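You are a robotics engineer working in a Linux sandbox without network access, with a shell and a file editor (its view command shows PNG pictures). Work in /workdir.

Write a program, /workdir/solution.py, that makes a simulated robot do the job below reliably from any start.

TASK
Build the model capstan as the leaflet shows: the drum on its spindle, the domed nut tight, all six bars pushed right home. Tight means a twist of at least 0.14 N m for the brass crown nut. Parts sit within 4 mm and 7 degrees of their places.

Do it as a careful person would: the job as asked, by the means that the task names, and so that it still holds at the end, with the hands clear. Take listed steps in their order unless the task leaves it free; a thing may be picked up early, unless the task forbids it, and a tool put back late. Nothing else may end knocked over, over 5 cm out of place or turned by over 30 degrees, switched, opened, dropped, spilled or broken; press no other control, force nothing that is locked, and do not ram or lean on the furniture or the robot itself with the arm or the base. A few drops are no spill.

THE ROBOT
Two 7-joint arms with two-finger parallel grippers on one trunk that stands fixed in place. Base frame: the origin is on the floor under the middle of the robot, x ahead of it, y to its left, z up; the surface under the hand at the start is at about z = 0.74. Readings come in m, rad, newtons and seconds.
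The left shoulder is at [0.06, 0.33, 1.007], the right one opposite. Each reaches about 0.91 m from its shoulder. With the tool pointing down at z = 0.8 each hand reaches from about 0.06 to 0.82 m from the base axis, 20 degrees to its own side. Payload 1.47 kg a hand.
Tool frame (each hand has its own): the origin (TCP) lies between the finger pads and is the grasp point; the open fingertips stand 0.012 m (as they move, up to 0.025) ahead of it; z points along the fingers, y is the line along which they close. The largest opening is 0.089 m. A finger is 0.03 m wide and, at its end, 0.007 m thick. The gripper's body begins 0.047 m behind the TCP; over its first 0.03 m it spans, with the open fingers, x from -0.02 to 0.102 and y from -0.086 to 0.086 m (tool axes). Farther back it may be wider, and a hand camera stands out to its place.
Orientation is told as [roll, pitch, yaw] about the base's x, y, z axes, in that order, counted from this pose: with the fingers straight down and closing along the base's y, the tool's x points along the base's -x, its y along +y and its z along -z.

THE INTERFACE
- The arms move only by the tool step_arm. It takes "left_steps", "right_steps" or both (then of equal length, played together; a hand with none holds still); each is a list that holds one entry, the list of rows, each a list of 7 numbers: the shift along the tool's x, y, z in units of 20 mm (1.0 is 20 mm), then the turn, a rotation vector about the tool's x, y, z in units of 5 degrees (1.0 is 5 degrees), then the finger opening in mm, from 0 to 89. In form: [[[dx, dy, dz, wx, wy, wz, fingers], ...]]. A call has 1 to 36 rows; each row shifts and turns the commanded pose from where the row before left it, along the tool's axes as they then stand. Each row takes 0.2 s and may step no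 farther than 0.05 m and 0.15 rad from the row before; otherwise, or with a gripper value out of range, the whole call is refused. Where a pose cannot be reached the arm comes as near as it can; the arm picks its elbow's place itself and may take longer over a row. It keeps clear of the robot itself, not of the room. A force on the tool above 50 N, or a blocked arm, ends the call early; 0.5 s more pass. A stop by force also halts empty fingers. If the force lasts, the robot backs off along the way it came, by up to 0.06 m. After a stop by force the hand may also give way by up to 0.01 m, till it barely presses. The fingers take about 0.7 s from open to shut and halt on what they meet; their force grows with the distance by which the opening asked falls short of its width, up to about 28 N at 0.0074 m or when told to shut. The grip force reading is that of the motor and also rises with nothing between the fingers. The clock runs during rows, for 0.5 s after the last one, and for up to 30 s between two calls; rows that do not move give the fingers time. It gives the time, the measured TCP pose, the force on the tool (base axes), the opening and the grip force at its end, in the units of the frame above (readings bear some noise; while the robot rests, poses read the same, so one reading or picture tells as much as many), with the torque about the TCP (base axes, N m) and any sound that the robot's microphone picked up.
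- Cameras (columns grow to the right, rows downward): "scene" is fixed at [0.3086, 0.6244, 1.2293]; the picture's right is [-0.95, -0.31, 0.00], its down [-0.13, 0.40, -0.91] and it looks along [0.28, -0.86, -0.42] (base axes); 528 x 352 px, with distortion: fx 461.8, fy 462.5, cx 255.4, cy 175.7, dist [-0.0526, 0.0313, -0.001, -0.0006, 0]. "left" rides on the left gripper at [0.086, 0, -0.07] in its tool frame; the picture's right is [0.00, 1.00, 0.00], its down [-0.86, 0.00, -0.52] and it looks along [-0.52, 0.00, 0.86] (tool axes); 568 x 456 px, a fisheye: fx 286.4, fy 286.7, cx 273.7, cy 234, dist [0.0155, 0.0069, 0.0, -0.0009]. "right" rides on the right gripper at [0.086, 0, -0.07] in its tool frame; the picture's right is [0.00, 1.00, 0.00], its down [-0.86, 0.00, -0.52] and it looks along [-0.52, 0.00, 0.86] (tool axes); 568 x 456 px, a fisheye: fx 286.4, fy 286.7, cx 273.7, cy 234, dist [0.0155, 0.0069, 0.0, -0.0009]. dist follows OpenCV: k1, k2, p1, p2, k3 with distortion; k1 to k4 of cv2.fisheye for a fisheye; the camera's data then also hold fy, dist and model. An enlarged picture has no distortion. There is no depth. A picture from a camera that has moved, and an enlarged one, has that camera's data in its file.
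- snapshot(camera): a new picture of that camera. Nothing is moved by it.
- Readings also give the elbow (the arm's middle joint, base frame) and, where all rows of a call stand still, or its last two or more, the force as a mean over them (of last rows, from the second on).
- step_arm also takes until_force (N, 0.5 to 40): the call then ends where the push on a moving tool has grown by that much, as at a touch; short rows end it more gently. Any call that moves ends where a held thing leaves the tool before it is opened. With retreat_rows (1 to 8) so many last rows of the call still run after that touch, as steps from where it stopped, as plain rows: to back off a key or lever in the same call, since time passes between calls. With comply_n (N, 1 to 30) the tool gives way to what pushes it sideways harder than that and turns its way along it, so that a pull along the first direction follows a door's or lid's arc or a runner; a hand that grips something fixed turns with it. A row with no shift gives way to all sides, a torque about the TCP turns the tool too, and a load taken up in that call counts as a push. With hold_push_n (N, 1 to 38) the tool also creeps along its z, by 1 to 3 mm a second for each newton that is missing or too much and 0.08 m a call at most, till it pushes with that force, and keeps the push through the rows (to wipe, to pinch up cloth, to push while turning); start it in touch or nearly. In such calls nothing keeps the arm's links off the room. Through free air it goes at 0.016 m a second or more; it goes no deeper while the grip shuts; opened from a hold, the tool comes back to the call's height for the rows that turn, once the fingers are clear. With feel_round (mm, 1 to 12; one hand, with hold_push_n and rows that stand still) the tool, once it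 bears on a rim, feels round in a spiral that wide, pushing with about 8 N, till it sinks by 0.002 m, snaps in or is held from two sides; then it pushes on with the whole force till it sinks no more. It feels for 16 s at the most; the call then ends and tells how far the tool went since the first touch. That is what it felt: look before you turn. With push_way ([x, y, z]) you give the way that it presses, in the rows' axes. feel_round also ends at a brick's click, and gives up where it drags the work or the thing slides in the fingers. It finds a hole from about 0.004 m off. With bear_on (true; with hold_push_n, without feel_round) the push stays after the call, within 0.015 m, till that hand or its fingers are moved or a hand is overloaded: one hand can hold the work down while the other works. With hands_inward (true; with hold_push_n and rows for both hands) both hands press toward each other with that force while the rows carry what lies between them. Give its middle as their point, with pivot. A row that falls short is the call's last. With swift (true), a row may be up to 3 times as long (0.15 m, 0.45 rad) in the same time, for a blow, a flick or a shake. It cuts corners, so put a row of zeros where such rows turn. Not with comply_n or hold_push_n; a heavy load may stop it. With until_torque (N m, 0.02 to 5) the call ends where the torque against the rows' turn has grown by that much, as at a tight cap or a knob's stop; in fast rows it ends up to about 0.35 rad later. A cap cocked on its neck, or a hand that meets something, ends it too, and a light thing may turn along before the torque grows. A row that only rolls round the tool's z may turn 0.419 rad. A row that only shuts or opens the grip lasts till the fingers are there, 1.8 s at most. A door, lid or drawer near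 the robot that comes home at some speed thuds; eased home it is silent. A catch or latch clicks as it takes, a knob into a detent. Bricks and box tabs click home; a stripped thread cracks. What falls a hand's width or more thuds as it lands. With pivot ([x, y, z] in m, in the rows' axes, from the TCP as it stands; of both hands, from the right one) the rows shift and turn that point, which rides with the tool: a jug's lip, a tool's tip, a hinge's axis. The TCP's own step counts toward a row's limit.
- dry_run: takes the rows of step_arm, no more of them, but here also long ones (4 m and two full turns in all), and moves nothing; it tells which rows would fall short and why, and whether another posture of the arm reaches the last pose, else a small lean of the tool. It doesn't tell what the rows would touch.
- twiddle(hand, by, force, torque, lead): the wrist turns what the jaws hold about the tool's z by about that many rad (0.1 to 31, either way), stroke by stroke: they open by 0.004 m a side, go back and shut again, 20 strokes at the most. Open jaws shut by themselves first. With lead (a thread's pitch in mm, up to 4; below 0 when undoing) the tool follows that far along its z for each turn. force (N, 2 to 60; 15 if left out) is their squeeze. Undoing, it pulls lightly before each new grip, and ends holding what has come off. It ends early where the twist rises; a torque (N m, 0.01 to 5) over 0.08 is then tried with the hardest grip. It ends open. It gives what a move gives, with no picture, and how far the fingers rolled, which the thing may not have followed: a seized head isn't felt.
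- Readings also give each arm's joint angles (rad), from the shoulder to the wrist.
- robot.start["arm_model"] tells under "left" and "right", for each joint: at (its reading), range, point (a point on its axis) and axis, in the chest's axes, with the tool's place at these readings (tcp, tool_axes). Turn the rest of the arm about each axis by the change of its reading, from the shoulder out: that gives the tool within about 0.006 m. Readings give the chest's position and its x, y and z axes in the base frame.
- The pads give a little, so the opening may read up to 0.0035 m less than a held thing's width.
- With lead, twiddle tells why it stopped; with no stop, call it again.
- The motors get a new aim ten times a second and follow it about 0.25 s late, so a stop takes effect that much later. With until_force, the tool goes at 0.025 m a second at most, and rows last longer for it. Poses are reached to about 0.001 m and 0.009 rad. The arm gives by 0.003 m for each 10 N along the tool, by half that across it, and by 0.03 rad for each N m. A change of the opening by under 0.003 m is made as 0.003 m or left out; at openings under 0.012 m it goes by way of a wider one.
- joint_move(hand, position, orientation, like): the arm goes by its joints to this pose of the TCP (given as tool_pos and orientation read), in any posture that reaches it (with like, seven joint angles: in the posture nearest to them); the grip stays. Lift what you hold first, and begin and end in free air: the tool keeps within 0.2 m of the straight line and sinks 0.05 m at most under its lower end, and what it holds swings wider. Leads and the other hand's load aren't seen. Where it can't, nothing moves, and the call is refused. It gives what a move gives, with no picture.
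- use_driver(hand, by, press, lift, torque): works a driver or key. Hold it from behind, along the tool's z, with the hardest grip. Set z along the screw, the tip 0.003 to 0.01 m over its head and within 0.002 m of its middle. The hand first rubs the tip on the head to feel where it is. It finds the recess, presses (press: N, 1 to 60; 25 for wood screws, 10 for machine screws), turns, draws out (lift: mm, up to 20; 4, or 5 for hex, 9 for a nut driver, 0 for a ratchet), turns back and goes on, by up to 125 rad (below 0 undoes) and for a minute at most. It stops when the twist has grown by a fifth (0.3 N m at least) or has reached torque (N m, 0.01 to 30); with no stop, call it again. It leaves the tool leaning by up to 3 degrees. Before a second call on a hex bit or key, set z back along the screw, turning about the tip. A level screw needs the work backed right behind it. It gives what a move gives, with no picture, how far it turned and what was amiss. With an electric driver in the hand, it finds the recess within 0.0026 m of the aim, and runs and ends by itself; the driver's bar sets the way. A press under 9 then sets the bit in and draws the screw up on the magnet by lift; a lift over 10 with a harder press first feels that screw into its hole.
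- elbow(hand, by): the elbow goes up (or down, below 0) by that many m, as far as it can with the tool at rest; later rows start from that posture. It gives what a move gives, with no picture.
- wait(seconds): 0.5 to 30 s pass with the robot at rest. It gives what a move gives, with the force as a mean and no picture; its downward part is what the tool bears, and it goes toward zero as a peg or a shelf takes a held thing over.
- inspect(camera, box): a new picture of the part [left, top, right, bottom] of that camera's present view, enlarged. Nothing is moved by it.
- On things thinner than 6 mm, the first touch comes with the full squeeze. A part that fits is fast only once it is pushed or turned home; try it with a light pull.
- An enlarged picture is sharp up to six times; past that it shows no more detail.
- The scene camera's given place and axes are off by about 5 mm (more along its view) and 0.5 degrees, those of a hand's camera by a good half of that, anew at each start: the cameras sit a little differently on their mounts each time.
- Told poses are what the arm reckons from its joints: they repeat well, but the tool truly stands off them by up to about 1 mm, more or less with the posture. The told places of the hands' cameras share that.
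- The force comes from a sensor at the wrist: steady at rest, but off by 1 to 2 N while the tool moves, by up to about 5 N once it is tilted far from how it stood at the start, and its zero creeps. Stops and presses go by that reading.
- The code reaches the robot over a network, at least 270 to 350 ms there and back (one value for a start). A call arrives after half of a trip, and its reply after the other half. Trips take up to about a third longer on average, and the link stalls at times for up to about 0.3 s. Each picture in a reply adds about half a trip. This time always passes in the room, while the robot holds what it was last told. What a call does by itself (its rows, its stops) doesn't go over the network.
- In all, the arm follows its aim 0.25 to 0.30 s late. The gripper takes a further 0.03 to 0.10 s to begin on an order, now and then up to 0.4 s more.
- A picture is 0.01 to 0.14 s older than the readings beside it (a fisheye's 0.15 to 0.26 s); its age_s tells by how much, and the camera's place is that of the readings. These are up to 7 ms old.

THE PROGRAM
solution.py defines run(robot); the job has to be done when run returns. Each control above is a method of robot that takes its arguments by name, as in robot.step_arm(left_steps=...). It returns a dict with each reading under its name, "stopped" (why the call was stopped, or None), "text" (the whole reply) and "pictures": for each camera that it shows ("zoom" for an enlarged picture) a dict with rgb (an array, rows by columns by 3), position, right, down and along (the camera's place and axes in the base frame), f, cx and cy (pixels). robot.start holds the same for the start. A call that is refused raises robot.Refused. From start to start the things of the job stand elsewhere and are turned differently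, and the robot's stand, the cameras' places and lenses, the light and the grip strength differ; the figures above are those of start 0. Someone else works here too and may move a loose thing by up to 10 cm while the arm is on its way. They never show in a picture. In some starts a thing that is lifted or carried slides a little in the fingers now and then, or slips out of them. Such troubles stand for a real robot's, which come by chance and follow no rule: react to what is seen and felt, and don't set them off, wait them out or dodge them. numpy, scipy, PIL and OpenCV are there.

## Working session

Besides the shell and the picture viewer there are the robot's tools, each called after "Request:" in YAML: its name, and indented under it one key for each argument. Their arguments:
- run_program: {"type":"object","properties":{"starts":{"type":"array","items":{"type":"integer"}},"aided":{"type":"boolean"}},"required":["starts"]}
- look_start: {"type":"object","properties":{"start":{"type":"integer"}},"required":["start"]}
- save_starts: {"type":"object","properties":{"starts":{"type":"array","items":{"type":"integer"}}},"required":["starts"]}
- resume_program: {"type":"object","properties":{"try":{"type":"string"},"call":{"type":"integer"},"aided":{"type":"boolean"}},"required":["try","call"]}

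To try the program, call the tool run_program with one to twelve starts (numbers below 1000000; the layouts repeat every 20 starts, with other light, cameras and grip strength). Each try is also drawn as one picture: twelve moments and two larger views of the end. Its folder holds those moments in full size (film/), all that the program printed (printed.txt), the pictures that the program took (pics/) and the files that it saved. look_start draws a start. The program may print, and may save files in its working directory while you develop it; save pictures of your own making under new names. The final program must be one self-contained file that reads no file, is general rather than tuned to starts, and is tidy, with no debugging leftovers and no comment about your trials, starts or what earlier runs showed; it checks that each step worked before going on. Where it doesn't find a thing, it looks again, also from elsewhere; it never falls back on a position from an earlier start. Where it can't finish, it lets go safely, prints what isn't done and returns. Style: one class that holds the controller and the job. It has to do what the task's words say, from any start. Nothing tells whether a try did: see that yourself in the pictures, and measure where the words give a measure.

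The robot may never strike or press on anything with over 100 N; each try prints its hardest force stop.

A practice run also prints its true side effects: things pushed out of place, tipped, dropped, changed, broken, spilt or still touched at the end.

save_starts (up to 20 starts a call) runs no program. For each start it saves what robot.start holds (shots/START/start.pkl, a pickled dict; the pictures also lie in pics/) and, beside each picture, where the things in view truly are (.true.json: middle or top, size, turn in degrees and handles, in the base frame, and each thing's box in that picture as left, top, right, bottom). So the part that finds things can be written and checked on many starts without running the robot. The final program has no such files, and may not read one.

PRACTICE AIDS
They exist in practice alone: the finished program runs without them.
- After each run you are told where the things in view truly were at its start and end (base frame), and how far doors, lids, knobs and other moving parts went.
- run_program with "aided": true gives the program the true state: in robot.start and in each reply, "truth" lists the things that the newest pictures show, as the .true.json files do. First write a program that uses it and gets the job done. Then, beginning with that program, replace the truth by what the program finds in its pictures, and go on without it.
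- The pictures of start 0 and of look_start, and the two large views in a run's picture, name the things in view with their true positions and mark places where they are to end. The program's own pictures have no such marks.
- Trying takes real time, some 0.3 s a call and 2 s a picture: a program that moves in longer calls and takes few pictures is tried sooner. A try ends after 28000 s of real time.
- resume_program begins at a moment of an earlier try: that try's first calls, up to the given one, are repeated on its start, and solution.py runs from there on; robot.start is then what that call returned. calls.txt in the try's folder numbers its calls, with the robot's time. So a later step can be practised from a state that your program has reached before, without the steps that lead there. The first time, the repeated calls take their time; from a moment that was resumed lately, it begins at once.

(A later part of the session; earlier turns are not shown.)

View /workdir/runs/078_start2003/film.png

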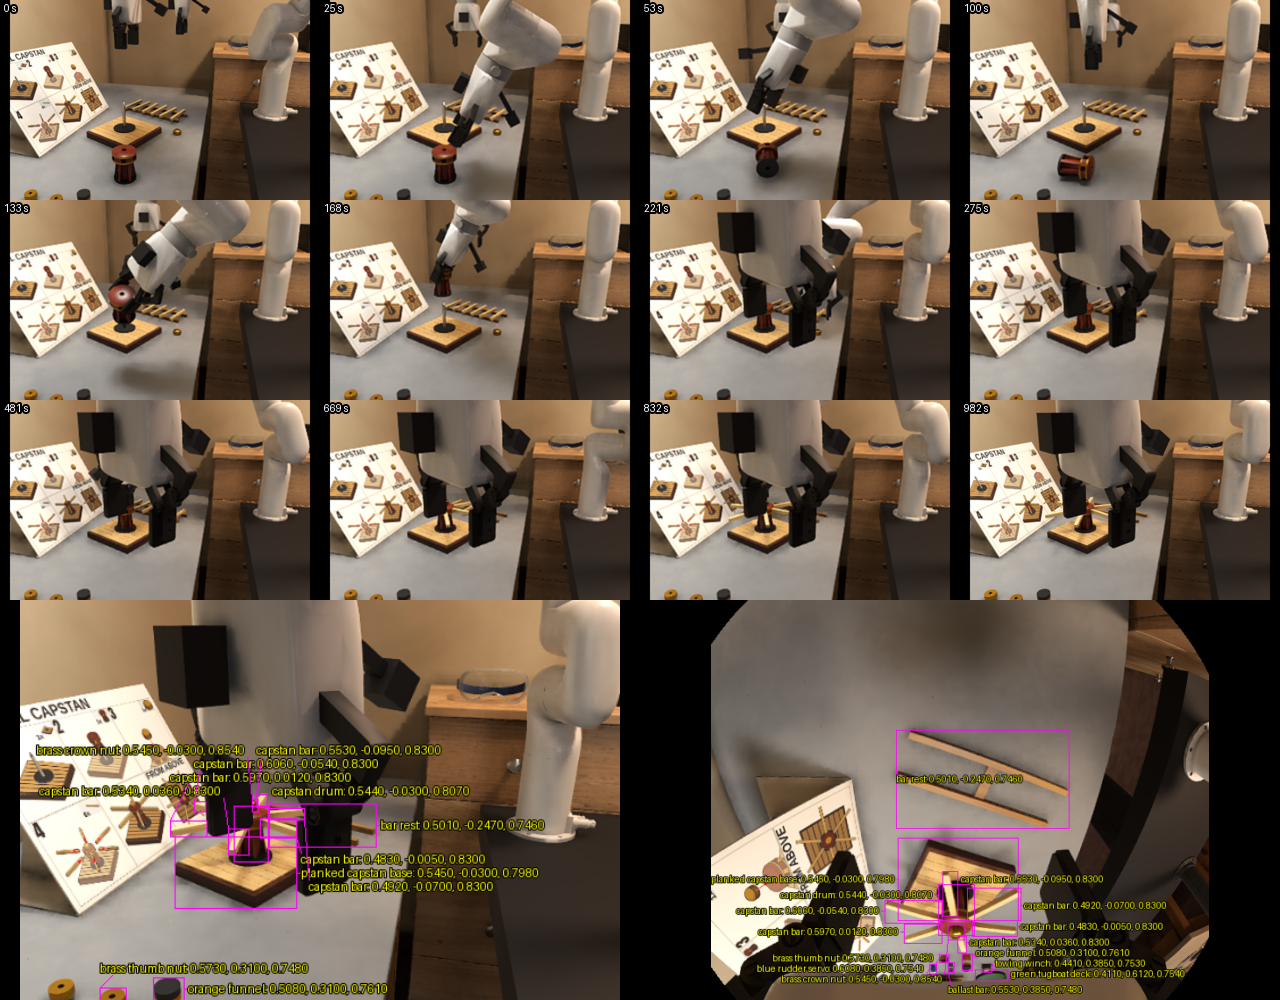

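View /workdir/runs/078_start2004/film.png

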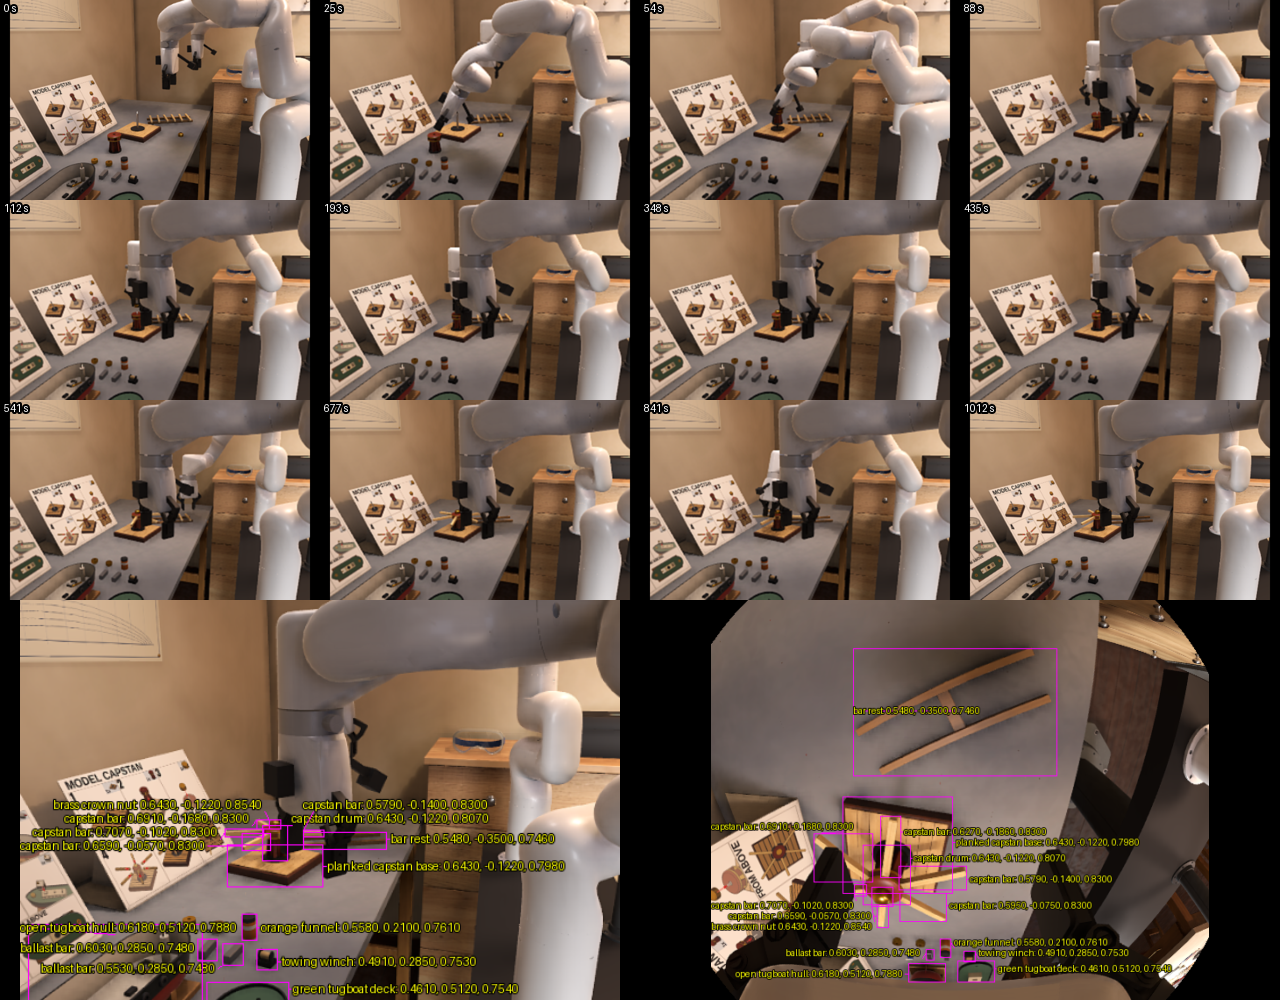

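```bash
cd /workdir; cp dev/ctl.py dev/ctl_078.py; for r in 2004 2007; do echo $r; grep -v -E "step_arm|inspect" runs/078_start$r/calls.txt | tr '\n' ';' | sed 's/ s / /g'; echo; done
```

```text
2004
1 2.5 joint_move;2 4.0 joint_move;3 4.4 snapshot;6 6.1 snapshot;35 62.1 snapshot;37 63.2 snapshot;51 93.4 snapshot;75 193.5 twiddle;88 273.9 twiddle;101 327.5 twiddle;110 342.9 snapshot;112 348.0 snapshot;115 352.8 snapshot;138 403.3 snapshot;140 408.3 snapshot;143 413.4 snapshot;165 461.2 snapshot;167 466.4 snapshot;170 471.6 snapshot;192 525.4 joint_move;196 531.3 snapshot;198 536.4 snapshot;201 542.0 snapshot;224 592.6 snapshot;226 597.6 snapshot;229 602.6 snapshot;252 652.6 snapshot;254 657.7 snapshot;257 662.6 snapshot;
2007
1 5.4 joint_move;2 6.8 joint_move;3 7.2 snapshot;6 9.0 snapshot;31 61.0 snapshot;33 62.3 snapshot;47 92.2 snapshot;76 198.1 twiddle;89 278.5 twiddle;101 330.2 twiddle;110 345.6 snapshot;113 352.5 snapshot;136 402.7 snapshot;139 409.5 snapshot;162 459.0 snapshot;164 465.1 snapshot;167 470.4 snapshot;187 515.8 snapshot;189 522.2 snapshot;192 527.2 snapshot;213 581.7 joint_move;217 588.1 snapshot;219 594.0 snapshot;222 599.8 snapshot;244 648.5 snapshot;246 654.6 snapshot;249 660.3 snapshot;
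```

Request:
run_program:
  starts: [2000,2008,2010,2011,2012,2014,2015,2016,2017,2018]

```text
start 2000: the program ran to its end; ended at 903 s after 363 calls; force stops 0; side effects: none; picture: runs/079_start2000/film.png
truly, at the start (base frame, m): planked capstan base middle [0.51, -0.052, 0.798], turned -93.0 degrees; capstan drum middle [0.552, 0.103, 0.778], turned -97.0 degrees; capstan bar middle [0.554, -0.316, 0.757], turned -77.0 degrees; capstan bar middle [0.595, -0.308, 0.757], turned -82.0 degrees; capstan bar middle [0.636, -0.3, 0.757], turned -78.0 degrees; capstan bar middle [0.677, -0.292, 0.757], turned -76.0 degrees; capstan bar middle [0.719, -0.285, 0.757], turned -81.0 degrees; capstan bar middle [0.76, -0.277, 0.757], turned -79.0 degrees; brass crown nut middle [0.504, -0.181, 0.748], turned 45.0 degrees; bar rest middle [0.657, -0.296, 0.746], turned -79.0 degrees; orange funnel middle [0.508, 0.26, 0.761], turned -90.0 degrees; brass thumb nut middle [0.573, 0.26, 0.748], turned 90.0 degrees; capstan leaflet middle [0.806, 0.026, 0.873], turned -93.0 degrees; brass thumb nut middle [0.635, 0.26, 0.748], turned 90.0 degrees; towing winch middle [0.441, 0.335, 0.753], turned -96.0 degrees; ballast bar middle [0.503, 0.335, 0.748], turned -93.0 degrees
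truly, at the end (base frame, m): planked capstan base middle [0.507, -0.054, 0.798], turned -93.0 degrees; capstan drum middle [0.507, -0.053, 0.807], turned -33.0 degrees; capstan bar middle [0.563, -0.089, 0.83], turned -32.0 degrees; capstan bar middle [0.566, -0.023, 0.83], turned 28.0 degrees; capstan bar middle [0.503, -0.119, 0.83], turned -93.0 degrees; capstan bar middle [0.51, 0.013, 0.83], turned 88.0 degrees; capstan bar middle [0.452, -0.017, 0.83], turned 147.0 degrees; capstan bar middle [0.448, -0.083, 0.83], turned -153.0 degrees; brass crown nut middle [0.507, -0.054, 0.854], turned 57.0 degrees; towing winch middle [0.441, 0.335, 0.753], turned -96.0 degrees; bar rest middle [0.657, -0.296, 0.746], turned -79.0 degrees; green tugboat deck middle [0.411, 0.562, 0.754], turned -90.0 degrees; ballast bar middle [0.503, 0.335, 0.748], turned -93.0 degrees; orange funnel middle [0.508, 0.26, 0.761], turned -90.0 degrees; ballast bar middle [0.553, 0.335, 0.748], turned -87.0 degrees; open tugboat hull middle [0.568, 0.561, 0.788], turned -90.0 degrees
the capstan is built

start 2008: the program ran to its end; ended at 864 s after 339 calls; force stops 0; side effects: none; picture: runs/079_start2008/film.png
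truly, at the start (base frame, m): planked capstan base middle [0.601, -0.019, 0.798], turned -78.0 degrees; capstan drum middle [0.618, 0.153, 0.778], turned -61.0 degrees; capstan bar middle [0.5, -0.245, 0.757], turned -83.0 degrees; capstan bar middle [0.542, -0.242, 0.757], turned -88.0 degrees; capstan bar middle [0.584, -0.238, 0.757], turned -84.0 degrees; capstan bar middle [0.626, -0.235, 0.757], turned -82.0 degrees; capstan bar middle [0.668, -0.232, 0.757], turned -87.0 degrees; capstan bar middle [0.71, -0.228, 0.757], turned -85.0 degrees; brass crown nut middle [0.423, -0.132, 0.748], turned -28.0 degrees; bar rest middle [0.605, -0.237, 0.746], turned -85.0 degrees; orange funnel middle [0.508, 0.31, 0.761], turned -90.0 degrees; brass thumb nut middle [0.573, 0.31, 0.748], turned 90.0 degrees; capstan leaflet middle [0.869, -0.108, 0.873], turned -91.0 degrees; brass thumb nut middle [0.635, 0.31, 0.748], turned 90.0 degrees; ballast bar middle [0.553, 0.385, 0.748], turned -87.0 degrees; blue rudder servo middle [0.608, 0.385, 0.754], turned -80.0 degrees
truly, at the end (base frame, m): planked capstan base middle [0.602, -0.019, 0.798], turned -78.0 degrees; capstan drum middle [0.602, -0.019, 0.807], turned -19.0 degrees; capstan bar middle [0.652, 0.025, 0.83], turned 41.0 degrees; capstan bar middle [0.665, -0.039, 0.83], turned -18.0 degrees; capstan bar middle [0.539, 0.003, 0.83], turned 161.0 degrees; capstan bar middle [0.589, 0.046, 0.83], turned 102.0 degrees; capstan bar middle [0.552, -0.063, 0.83], turned -138.0 degrees; capstan bar middle [0.615, -0.084, 0.83], turned -79.0 degrees; brass crown nut middle [0.602, -0.019, 0.854], turned -21.0 degrees; bar rest middle [0.605, -0.237, 0.746], turned -85.0 degrees; orange funnel middle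 [0.508, 0.31, 0.761], turned -90.0 degrees; ballast bar middle [0.553, 0.385, 0.748], turned -87.0 degrees; brass thumb nut middle [0.573, 0.31, 0.748], turned 90.0 degrees; blue rudder servo middle [0.608, 0.385, 0.754], turned -80.0 degrees; brass thumb nut middle [0.635, 0.31, 0.748], turned 90.0 degrees; capstan leaflet middle [0.869, -0.108, 0.873], turned -91.0 degrees
the capstan is built

start 2010: the program ran to its end; ended at 918 s after 356 calls; force stops 0; side effects: none; picture: runs/079_start2010/film.png
truly, at the start (base frame, m): planked capstan base middle [0.451, 0.015, 0.798], turned -176.0 degrees; capstan drum middle [0.535, 0.161, 0.778], turned -113.0 degrees; capstan bar middle [0.335, -0.212, 0.757], turned -99.0 degrees; capstan bar middle [0.376, -0.22, 0.757], turned -104.0 degrees; capstan bar middle [0.417, -0.228, 0.757], turned -100.0 degrees; capstan bar middle [0.458, -0.237, 0.757], turned -98.0 degrees; capstan bar middle [0.5, -0.245, 0.757], turned -103.0 degrees; capstan bar middle [0.541, -0.253, 0.757], turned -101.0 degrees; brass crown nut middle [0.301, -0.111, 0.748], turned -40.0 degrees; bar rest middle [0.438, -0.232, 0.746], turned -101.0 degrees; orange funnel middle [0.458, 0.31, 0.761], turned -90.0 degrees; capstan leaflet middle [0.754, 0.035, 0.873], turned -88.0 degrees; brass thumb nut middle [0.523, 0.31, 0.748], turned 90.0 degrees
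truly, at the end (base frame, m): planked capstan base middle [0.45, 0.015, 0.798], turned -176.0 degrees; capstan drum middle [0.45, 0.015, 0.807], turned -116.0 degrees; capstan bar middle [0.516, 0.021, 0.83], turned 6.0 degrees; capstan bar middle [0.477, 0.076, 0.83], turned 66.0 degrees; capstan bar middle [0.488, -0.039, 0.83], turned -54.0 degrees; capstan bar middle [0.421, -0.045, 0.83], turned -116.0 degrees; capstan bar middle [0.383, 0.01, 0.83], turned -175.0 degrees; capstan bar middle [0.412, 0.07, 0.83], turned 125.0 degrees; brass crown nut middle [0.45, 0.015, 0.854], turned -35.0 degrees; towing winch middle [0.391, 0.385, 0.753], turned -96.0 degrees; ballast bar middle [0.453, 0.385, 0.748], turned -93.0 degrees; orange funnel middle [0.458, 0.31, 0.761], turned -90.0 degrees; bar rest middle [0.438, -0.232, 0.746], turned -101.0 degrees; ballast bar middle [0.503, 0.385, 0.748], turned -87.0 degrees; green tugboat deck middle [0.361, 0.612, 0.754], turned -90.0 degrees; blue rudder servo middle [0.558, 0.385, 0.754], turned -80.0 degrees
the capstan is built

start 2011: the program ran to its end; ended at 821 s after 334 calls; force stops 0; side effects: none; picture: runs/079_start2011/film.png
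truly, at the start (base frame, m): planked capstan base middle [0.546, -0.113, 0.798], turned 63.0 degrees; capstan drum middle [0.556, 0.06, 0.778], turned -122.0 degrees; capstan bar middle [0.423, -0.304, 0.757], turned -98.0 degrees; capstan bar middle [0.464, -0.312, 0.757], turned -103.0 degrees; capstan bar middle [0.506, -0.319, 0.757], turned -99.0 degrees; capstan bar middle [0.547, -0.327, 0.757], turned -97.0 degrees; capstan bar middle [0.588, -0.334, 0.757], turned -102.0 degrees; capstan bar middle [0.63, -0.342, 0.757], turned -100.0 degrees; brass crown nut middle [0.372, -0.211, 0.748], turned 89.0 degrees; bar rest middle [0.526, -0.323, 0.746], turned -100.0 degrees; orange funnel middle [0.508, 0.21, 0.761], turned -90.0 degrees; safety goggles middle [0.15, -0.75, 0.987], turned -180.0 degrees; brass thumb nut middle [0.573, 0.21, 0.748], turned 90.0 degrees; brass thumb nut middle [0.635, 0.21, 0.748], turned 90.0 degrees; towing winch middle [0.441, 0.285, 0.753], turned -96.0 degrees; ballast bar middle [0.503, 0.285, 0.748], turned -93.0 degrees
truly, at the end (base frame, m): planked capstan base middle [0.546, -0.112, 0.798], turned 63.0 degrees; capstan drum middle [0.547, -0.112, 0.807], turned -117.0 degrees; capstan bar middle [0.613, -0.108, 0.83], turned 4.0 degrees; capstan bar middle [0.583, -0.167, 0.83], turned -56.0 degrees; capstan bar middle [0.517, -0.171, 0.83], turned -117.0 degrees; capstan bar middle [0.509, -0.057, 0.83], turned 124.0 degrees; capstan bar middle [0.576, -0.052, 0.83], turned 64.0 degrees; capstan bar middle [0.48, -0.117, 0.83], turned -175.0 degrees; brass crown nut middle [0.546, -0.112, 0.854], turned 91.0 degrees; bar rest middle [0.526, -0.323, 0.746], turned -100.0 degrees; green tugboat deck middle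 [0.411, 0.512, 0.754], turned -90.0 degrees; towing winch middle [0.441, 0.285, 0.753], turned -96.0 degrees; ballast bar middle [0.503, 0.285, 0.748], turned -93.0 degrees; open tugboat hull middle [0.568, 0.512, 0.788], turned -90.0 degrees; ballast bar middle [0.553, 0.285, 0.748], turned -87.0 degrees; orange funnel middle [0.508, 0.21, 0.761], turned -90.0 degrees
the capstan is built

start 2012: the program ran to its end; ended at 921 s after 379 calls; force stops 0; side effects: none; picture: runs/079_start2012/film.png
truly, at the start (base frame, m): planked capstan base middle [0.596, -0.141, 0.798], turned -3.0 degrees; capstan drum middle [0.657, 0.027, 0.778], turned -128.0 degrees; capstan bar middle [0.451, -0.316, 0.757], turned -107.0 degrees; capstan bar middle [0.49, -0.33, 0.757], turned -112.0 degrees; capstan bar middle [0.53, -0.344, 0.757], turned -108.0 degrees; capstan bar middle [0.57, -0.358, 0.757], turned -106.0 degrees; capstan bar middle [0.609, -0.372, 0.757], turned -111.0 degrees; capstan bar middle [0.649, -0.386, 0.757], turned -109.0 degrees; brass crown nut middle [0.436, -0.085, 0.748], turned -43.0 degrees; bar rest middle [0.55, -0.351, 0.746], turned -109.0 degrees; safety goggles middle [0.2, -0.75, 0.987], turned -180.0 degrees; orange funnel middle [0.558, 0.21, 0.761], turned -90.0 degrees; towing winch middle [0.491, 0.285, 0.753], turned -96.0 degrees; brass thumb nut middle [0.623, 0.21, 0.748], turned 90.0 degrees; ballast bar middle [0.553, 0.285, 0.748], turned -93.0 degrees
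truly, at the end (base frame, m): planked capstan base middle [0.595, -0.14, 0.798], turned -3.0 degrees; capstan drum middle [0.595, -0.14, 0.807], turned -125.0 degrees; capstan bar middle [0.662, -0.144, 0.83], turned -3.0 degrees; capstan bar middle [0.624, -0.2, 0.83], turned -63.0 degrees; capstan bar middle [0.632, -0.085, 0.83], turned 58.0 degrees; capstan bar middle [0.566, -0.08, 0.83], turned 116.0 degrees; capstan bar middle [0.529, -0.134, 0.83], turned 174.0 degrees; capstan bar middle [0.557, -0.194, 0.83], turned -126.0 degrees; brass crown nut middle [0.595, -0.14, 0.854], turned -50.0 degrees; bar rest middle [0.55, -0.351, 0.746], turned -109.0 degrees; green tugboat deck middle [0.461, 0.512, 0.754], turned -90.0 degrees; towing winch middle [0.491, 0.285, 0.753], turned -96.0 degrees; ballast bar middle [0.553, 0.285, 0.748], turned -93.0 degrees; open tugboat hull middle [0.618, 0.512, 0.788], turned -90.0 degrees; orange funnel middle [0.558, 0.21, 0.761], turned -90.0 degrees; ballast bar middle [0.603, 0.285, 0.748], turned -87.0 degrees
nut tight: the fingers did not shut on the part
the capstan is built

start 2014: the program ran to its end; ended at 736 s after 283 calls; force stops 0; side effects: none; picture: runs/079_start2014/film.png
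truly, at the start (base frame, m): planked capstan base middle [0.538, -0.111, 0.798], turned -91.0 degrees; capstan drum middle [0.574, 0.03, 0.778], turned 90.0 degrees; capstan bar middle [0.395, -0.297, 0.757], turned -97.0 degrees; capstan bar middle [0.437, -0.304, 0.757], turned -102.0 degrees; capstan bar middle [0.478, -0.311, 0.757], turned -98.0 degrees; capstan bar middle [0.52, -0.318, 0.757], turned -96.0 degrees; capstan bar middle [0.561, -0.325, 0.757], turned -101.0 degrees; capstan bar middle [0.603, -0.331, 0.757], turned -99.0 degrees; brass crown nut middle [0.389, -0.093, 0.748], turned -134.0 degrees; capstan leaflet middle [0.745, 0.064, 0.873], turned -90.0 degrees; safety goggles middle [0.1, -0.7, 0.987], turned 180.0 degrees; bar rest middle [0.499, -0.314, 0.746], turned -99.0 degrees; orange funnel middle [0.458, 0.26, 0.761], turned -90.0 degrees; brass thumb nut middle [0.523, 0.26, 0.748], turned 90.0 degrees; brass thumb nut middle [0.585, 0.26, 0.748], turned 90.0 degrees; ballast bar middle [0.453, 0.335, 0.748], turned -93.0 degrees
truly, at the end (base frame, m): planked capstan base middle [0.54, -0.108, 0.798], turned -91.0 degrees; capstan drum middle [0.54, -0.108, 0.807], turned 89.0 degrees; capstan bar middle [0.539, -0.042, 0.83], turned 92.0 degrees; capstan bar middle [0.597, -0.073, 0.83], turned 32.0 degrees; capstan bar middle [0.598, -0.141, 0.83], turned -29.0 degrees; capstan bar middle [0.539, -0.174, 0.83], turned -91.0 degrees; capstan bar middle [0.483, -0.141, 0.83], turned -151.0 degrees; capstan bar middle [0.483, -0.074, 0.83], turned 149.0 degrees; brass crown nut middle [0.54, -0.108, 0.854], turned -144.0 degrees; bar rest middle [0.499, -0.314, 0.746], turned -99.0 degrees; towing winch middle [0.391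, 0.335, 0.753], turned -96.0 degrees; green tugboat deck middle [0.361, 0.562, 0.754], turned -90.0 degrees; ballast bar middle [0.503, 0.335, 0.748], turned -87.0 degrees; orange funnel middle [0.458, 0.26, 0.761], turned -90.0 degrees; open tugboat hull middle [0.518, 0.561, 0.788], turned -90.0 degrees; blue rudder servo middle [0.558, 0.335, 0.754], turned -80.0 degrees
the capstan is built

start 2015: the program ran to its end; ended at 832 s after 333 calls; force stops 0; side effects: none; picture: runs/079_start2015/film.png
truly, at the start (base frame, m): planked capstan base middle [0.535, -0.033, 0.798], turned 124.0 degrees; capstan drum middle [0.485, 0.159, 0.778], turned -85.0 degrees; capstan bar middle [0.451, -0.276, 0.757], turned -76.0 degrees; capstan bar middle [0.492, -0.267, 0.757], turned -81.0 degrees; capstan bar middle [0.533, -0.258, 0.757], turned -77.0 degrees; capstan bar middle [0.574, -0.249, 0.757], turned -75.0 degrees; capstan bar middle [0.615, -0.24, 0.757], turned -80.0 degrees; capstan bar middle [0.656, -0.232, 0.757], turned -78.0 degrees; brass crown nut middle [0.349, -0.048, 0.748], turned -160.0 degrees; safety goggles middle [0.15, -0.65, 0.987], turned -180.0 degrees; bar rest middle [0.554, -0.254, 0.746], turned -78.0 degrees; orange funnel middle [0.508, 0.31, 0.761], turned -90.0 degrees; brass thumb nut middle [0.573, 0.31, 0.748], turned 90.0 degrees
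truly, at the end (base frame, m): planked capstan base middle [0.535, -0.033, 0.798], turned 124.0 degrees; capstan drum middle [0.535, -0.032, 0.807], turned -58.0 degrees; capstan bar middle [0.571, -0.088, 0.83], turned -57.0 degrees; capstan bar middle [0.469, -0.034, 0.83], turned -178.0 degrees; capstan bar middle [0.601, -0.029, 0.83], turned 3.0 degrees; capstan bar middle [0.566, 0.027, 0.83], turned 63.0 degrees; capstan bar middle [0.499, 0.024, 0.83], turned 123.0 degrees; capstan bar middle [0.505, -0.091, 0.83], turned -116.0 degrees; brass crown nut middle [0.535, -0.033, 0.854], turned -173.0 degrees; bar rest middle [0.554, -0.254, 0.746], turned -78.0 degrees; towing winch middle [0.441, 0.385, 0.753], turned -96.0 degrees; ballast bar middle [0.503, 0.385, 0.748], turned -93.0 degrees; orange funnel middle [0.508, 0.31, 0.761], turned -90.0 degrees; green tugboat deck middle [0.411, 0.612, 0.754], turned -90.0 degrees; ballast bar middle [0.553, 0.385, 0.748], turned -87.0 degrees; brass thumb nut middle [0.573, 0.31, 0.748], turned 90.0 degrees
the capstan is built

start 2016: the program ran to its end; ended at 841 s after 331 calls; force stops 0; side effects: none; picture: runs/079_start2016/film.png
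truly, at the start (base frame, m): planked capstan base middle [0.636, -0.114, 0.798], turned -12.0 degrees; capstan drum middle [0.563, 0.105, 0.778], turned -126.0 degrees; capstan bar middle [0.354, -0.315, 0.757], turned -88.0 degrees; capstan bar middle [0.396, -0.315, 0.757], turned -93.0 degrees; capstan bar middle [0.438, -0.315, 0.757], turned -89.0 degrees; capstan bar middle [0.48, -0.315, 0.757], turned -87.0 degrees; capstan bar middle [0.522, -0.315, 0.757], turned -92.0 degrees; capstan bar middle [0.564, -0.315, 0.757], turned -90.0 degrees; brass crown nut middle [0.414, 0.048, 0.748], turned -123.0 degrees; bar rest middle [0.459, -0.315, 0.746], turned -90.0 degrees; orange funnel middle [0.508, 0.21, 0.761], turned -90.0 degrees; towing winch middle [0.441, 0.285, 0.753], turned -96.0 degrees; brass thumb nut middle [0.573, 0.21, 0.748], turned 90.0 degrees; ballast bar middle [0.503, 0.285, 0.748], turned -93.0 degrees
truly, at the end (base frame, m): planked capstan base middle [0.636, -0.115, 0.798], turned -12.0 degrees; capstan drum middle [0.635, -0.115, 0.807], turned -131.0 degrees; capstan bar middle [0.658, -0.177, 0.83], turned -70.0 degrees; capstan bar middle [0.613, -0.052, 0.83], turned 110.0 degrees; capstan bar middle [0.68, -0.065, 0.83], turned 47.0 degrees; capstan bar middle [0.57, -0.103, 0.83], turned 170.0 degrees; capstan bar middle [0.701, -0.127, 0.83], turned -11.0 degrees; capstan bar middle [0.592, -0.165, 0.83], turned -131.0 degrees; brass crown nut middle [0.636, -0.115, 0.854], turned -142.0 degrees; bar rest middle [0.459, -0.315, 0.746], turned -90.0 degrees; green tugboat deck middle [0.411, 0.512, 0.754], turned -90.0 degrees; towing winch middle [0.441, 0.285, 0.753], turned -96.0 degrees; ballast bar middle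 [0.503, 0.285, 0.748], turned -93.0 degrees; open tugboat hull middle [0.568, 0.511, 0.788], turned -90.0 degrees; ballast bar middle [0.553, 0.285, 0.748], turned -87.0 degrees; orange funnel middle [0.508, 0.21, 0.761], turned -90.0 degrees
the capstan is built

start 2017: the program ran to its end; ended at 877 s after 348 calls; force stops 0; side effects: none; picture: runs/079_start2017/film.png
truly, at the start (base frame, m): planked capstan base middle [0.66, -0.106, 0.798], turned -87.0 degrees; capstan drum middle [0.509, 0.052, 0.778], turned -103.0 degrees; capstan bar middle [0.511, -0.407, 0.757], turned -64.0 degrees; capstan bar middle [0.549, -0.39, 0.757], turned -69.0 degrees; capstan bar middle [0.587, -0.373, 0.757], turned -65.0 degrees; capstan bar middle [0.626, -0.356, 0.757], turned -63.0 degrees; capstan bar middle [0.664, -0.339, 0.757], turned -68.0 degrees; capstan bar middle [0.703, -0.322, 0.757], turned -66.0 degrees; brass crown nut middle [0.44, -0.096, 0.748], turned 112.0 degrees; safety goggles middle [0.25, -0.75, 0.987], turned -180.0 degrees; orange funnel middle [0.608, 0.21, 0.761], turned -90.0 degrees; brass thumb nut middle [0.673, 0.21, 0.748], turned 90.0 degrees; towing winch middle [0.541, 0.285, 0.753], turned -96.0 degrees; brass thumb nut middle [0.735, 0.21, 0.748], turned 90.0 degrees; ballast bar middle [0.603, 0.285, 0.748], turned -93.0 degrees; ballast bar middle [0.653, 0.285, 0.748], turned -87.0 degrees
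truly, at the end (base frame, m): planked capstan base middle [0.662, -0.106, 0.798], turned -87.0 degrees; capstan drum middle [0.663, -0.107, 0.807], turned -28.0 degrees; capstan bar middle [0.66, -0.04, 0.83], turned 92.0 degrees; capstan bar middle [0.603, -0.076, 0.83], turned 152.0 degrees; capstan bar middle [0.718, -0.07, 0.83], turned 34.0 degrees; capstan bar middle [0.722, -0.137, 0.83], turned -27.0 degrees; capstan bar middle [0.606, -0.142, 0.83], turned -148.0 degrees; capstan bar middle [0.665, -0.173, 0.83], turned -88.0 degrees; brass crown nut middle [0.662, -0.106, 0.854], turned 107.0 degrees; bar rest middle [0.607, -0.364, 0.746], turned -66.0 degrees; green tugboat deck middle [0.511, 0.512, 0.754], turned -90.0 degrees; towing winch middle [0.541, 0.285, 0.753], turned -96.0 degrees; ballast bar middle [0.603, 0.285, 0.748], turned -93.0 degrees; open tugboat hull middle [0.668, 0.512, 0.788], turned -90.0 degrees; orange funnel middle [0.608, 0.21, 0.761], turned -90.0 degrees; ballast bar middle [0.653, 0.285, 0.748], turned -87.0 degrees
the capstan is built

start 2018: the program ran to its end; ended at 817 s after 325 calls; force stops 0; side effects: none; picture: runs/079_start2018/film.png
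truly, at the start (base frame, m): planked capstan base middle [0.55, -0.005, 0.798], turned 131.0 degrees; capstan drum middle [0.497, 0.207, 0.778], turned -108.0 degrees; capstan bar middle [0.45, -0.228, 0.757], turned -108.0 degrees; capstan bar middle [0.489, -0.242, 0.757], turned -113.0 degrees; capstan bar middle [0.529, -0.257, 0.757], turned -109.0 degrees; capstan bar middle [0.568, -0.271, 0.757], turned -107.0 degrees; capstan bar middle [0.608, -0.286, 0.757], turned -112.0 degrees; capstan bar middle [0.647, -0.3, 0.757], turned -110.0 degrees; brass crown nut middle [0.381, 0.064, 0.748], turned 153.0 degrees; bar rest middle [0.548, -0.264, 0.746], turned -110.0 degrees; orange funnel middle [0.458, 0.31, 0.761], turned -90.0 degrees; brass thumb nut middle [0.523, 0.31, 0.748], turned 90.0 degrees; towing winch middle [0.391, 0.385, 0.753], turned -96.0 degrees; brass thumb nut middle [0.585, 0.31, 0.748], turned 90.0 degrees; ballast bar middle [0.453, 0.385, 0.748], turned -93.0 degrees
truly, at the end (base frame, m): planked capstan base middle [0.55, -0.005, 0.798], turned 131.0 degrees; capstan drum middle [0.55, -0.005, 0.807], turned -110.0 degrees; capstan bar middle [0.615, 0.007, 0.83], turned 10.0 degrees; capstan bar middle [0.593, -0.056, 0.83], turned -50.0 degrees; capstan bar middle [0.528, -0.067, 0.83], turned -109.0 degrees; capstan bar middle [0.507, 0.046, 0.83], turned 131.0 degrees; capstan bar middle [0.573, 0.058, 0.83], turned 70.0 degrees; capstan bar middle [0.484, -0.016, 0.83], turned -170.0 degrees; brass crown nut middle [0.55, -0.005, 0.854], turned 136.0 degrees; towing winch middle [0.391, 0.385, 0.753], turned -96.0 degrees; bar rest middle [0.548, -0.264, 0.746], turned -110.0 degrees; orange funnel middle [0.458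, 0.31, 0.761], turned -90.0 degrees; ballast bar middle [0.503, 0.385, 0.748], turned -87.0 degrees; green tugboat deck middle [0.361, 0.612, 0.754], turned -90.0 degrees; blue rudder servo middle [0.558, 0.385, 0.754], turned -80.0 degrees; brass thumb nut middle [0.523, 0.31, 0.748], turned 90.0 degrees
the capstan is built
```

```bash
cd /workdir; python - <<'E'
import numpy as np
# true end states copied from the run replies: base x y, drum x y yaw, then six bars x y yaw
R={
2009:".69 -.026 .69 -.026 -74 .755 -.041 -12 .709 -.089 -72 .644 -.074 -132 .735 .023 48 .67 .037 108 .625 -.011 168",
2013:".684 -.016 .684 -.015 -105 .748 .003 17 .732 -.062 -43 .666 -.079 -105 .7 .049 77 .636 .031 135 .62 -.034 -164",
2019:".697 -.033 .697 -.032 -14 .65 -.079 -136 .632 -.017 167 .714 -.097 -76 .743 .016 47 .677 .031 107 .761 -.048 -13",
2001:".678 -.044 .678 -.044 86 .681 .023 88 .737 -.013 28 .733 -.08 -33 .622 -.007 147 .618 -.074 -154 .674 -.11 -93",
2002:".638 -.025 .638 -.024 -22 .7 -.049 -21 .69 .018 40 .627 .041 100 .576 0 159 .586 -.066 -141 .647 -.09 -82",
2003:".545 -.03 .544 -.03 157 .534 .036 99 .597 .012 39 .606 -.054 -21 .553 -.095 -82 .483 -.005 159 .492 -.07 -142",
2004:".643 -.122 .643 -.122 -43 .595 -.075 135 .579 -.14 -164 .691 -.168 -44 .707 -.102 17 .659 -.057 76 .627 -.186 -104",
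2005:".455 .025 .455 .025 -28 .514 -.005 -27 .511 .062 34 .396 .055 154 .457 -.041 -89 .451 .092 95 .4 -.011 -147",
2006:".633 -.075 .634 -.075 -4 .7 -.079 -2 .664 -.135 -63 .669 -.019 58 .597 -.13 -123 .604 -.016 117 .567 -.07 175",
2007:".581 -.006 .582 -.006 -23 .643 -.03 -21 .634 .035 38 .573 .06 98 .52 .019 158 .529 -.046 -143 .588 -.072 -85",
2000:".507 -.054 .507 -.053 -33 .563 -.089 -32 .566 -.023 28 .503 -.119 -93 .51 .013 88 .452 -.017 147 .448 -.083 -153",
2008:".602 -.019 .602 -.019 -19 .652 .025 41 .665 -.039 -18 .539 .003 161 .589 .046 102 .552 -.063 -138 .615 -.084 -79",
2010:".45 .015 .45 .015 -116 .516 .021 6 .477 .076 66 .488 -.039 -54 .421 -.045 -116 .383 .01 -175 .412 .07 125",
2011:".546 -.112 .547 -.112 -117 .613 -.108 4 .583 -.167 -56 .517 -.171 -117 .509 -.057 124 .576 -.052 64 .48 -.117 -175",
2012:".595 -.14 .595 -.14 -125 .662 -.144 -3 .624 -.2 -63 .632 -.085 58 .566 -.08 116 .529 -.134 174 .557 -.194 -126",
2014:".54 -.108 .54 -.108 89 .539 -.042 92 .597 -.073 32 .598 -.141 -29 .539 -.174 -91 .483 -.141 -151 .483 -.074 149",
2015:".535 -.033 .535 -.032 -58 .571 -.088 -57 .469 -.034 -178 .601 -.029 3 .566 .027 63 .499 .024 123 .505 -.091 -116",
2016:".636 -.115 .635 -.115 -131 .658 -.177 -70 .613 -.052 110 .68 -.065 47 .57 -.103 170 .701 -.127 -11 .592 -.165 -131",
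2017:".662 -.106 .663 -.107 -28 .66 -.04 92 .603 -.076 152 .718 -.07 34 .722 -.137 -27 .606 -.142 -148 .665 -.173 -88",
2018:".55 -.005 .55 -.005 -110 .615 .007 10 .593 -.056 -50 .528 -.067 -109 .507 .046 131 .573 .058 70 .484 -.016 -170"}
w=lambda a:(a+30)%60-30; P=[];A=[];D=[]
for k,t in R.items():
    v=np.array(t.split(),float); d=v[2:4]; yaw=v[4]; b=v[5:].reshape(6,3)
    ang=np.degrees(np.arctan2(*(b[:,:2]-d).T[::-1])); s=ang-w(ang-yaw)
    assert len(set(np.round((s-yaw)/60).astype(int)%6))==6
    home=d+0.066*np.c_[np.cos(np.radians(s)),np.sin(np.radians(s))]
    P.append(np.linalg.norm(b[:,:2]-home,axis=1).max()*1000); A.append(abs(w(b[:,2]-yaw)).max()); D.append(np.linalg.norm(d-v[:2])*1000)
print('worst bar off its place mm',np.round(P,1),'\nworst bar angle',max(A),' worst drum off axis mm',round(max(D),1))
E
cmp solution.py dev/ctl.py && cmp solution.py runs/079_start2018/solution.py && echo same; grep -n -i -E "truth|open\(|pickle|start [0-9]|trial run|debug|todo|/workdir" solution.py; grep -c "^class " solution.py; grep -n "print(" solution.py; cat runs/078_*/printed.txt runs/079_*/printed.txt | sort | uniq -c
```

```text
worst bar off its place mm [1.9 1.9 2.  2.1 1.8 2.3 2.  2.  2.3 2.1 0.6 1.6 2.6 2.1 2.2 3.1 1.2 1.7
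 2.2 1.1] 
worst bar angle 3.0  worst drum off axis mm 1.4
same
1
1309:                print(f"{name}: {problem}")
1323:                print(f"letting go: {problem}")
1335:        print("not done: " + ", ".join(step[1] for step in steps) if steps else "the capstan is built")
      1 drum on the spindle: the part is no longer where it was seen
      1 drum on the spindle: the part slipped out of the fingers
      1 nut tight: the fingers did not shut on the part
      1 nut tight: the part slipped out of the fingers
     20 the capstan is built
```

View /workdir/runs/079_start2012/film.png

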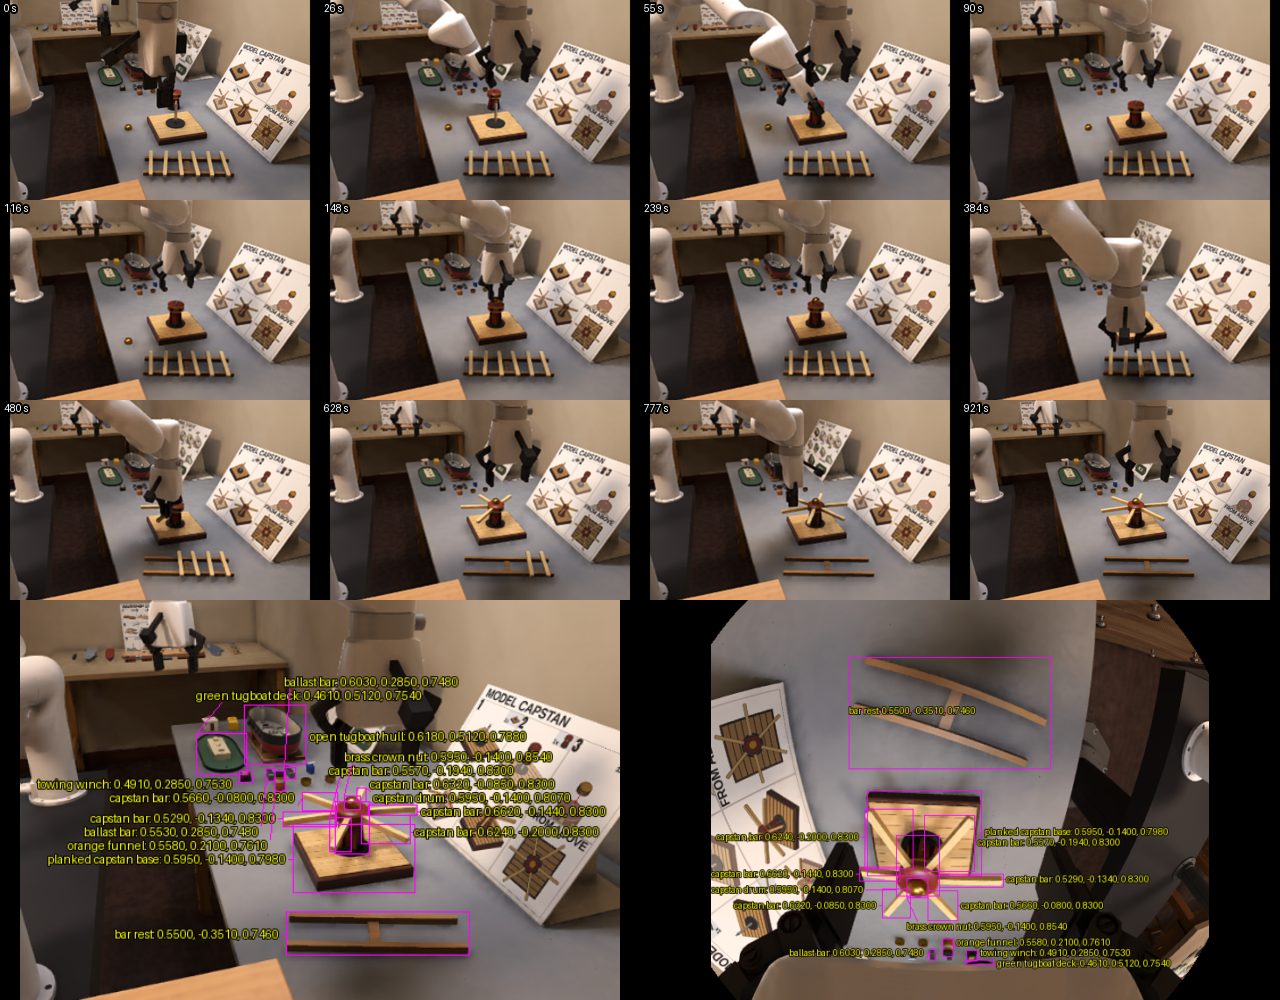

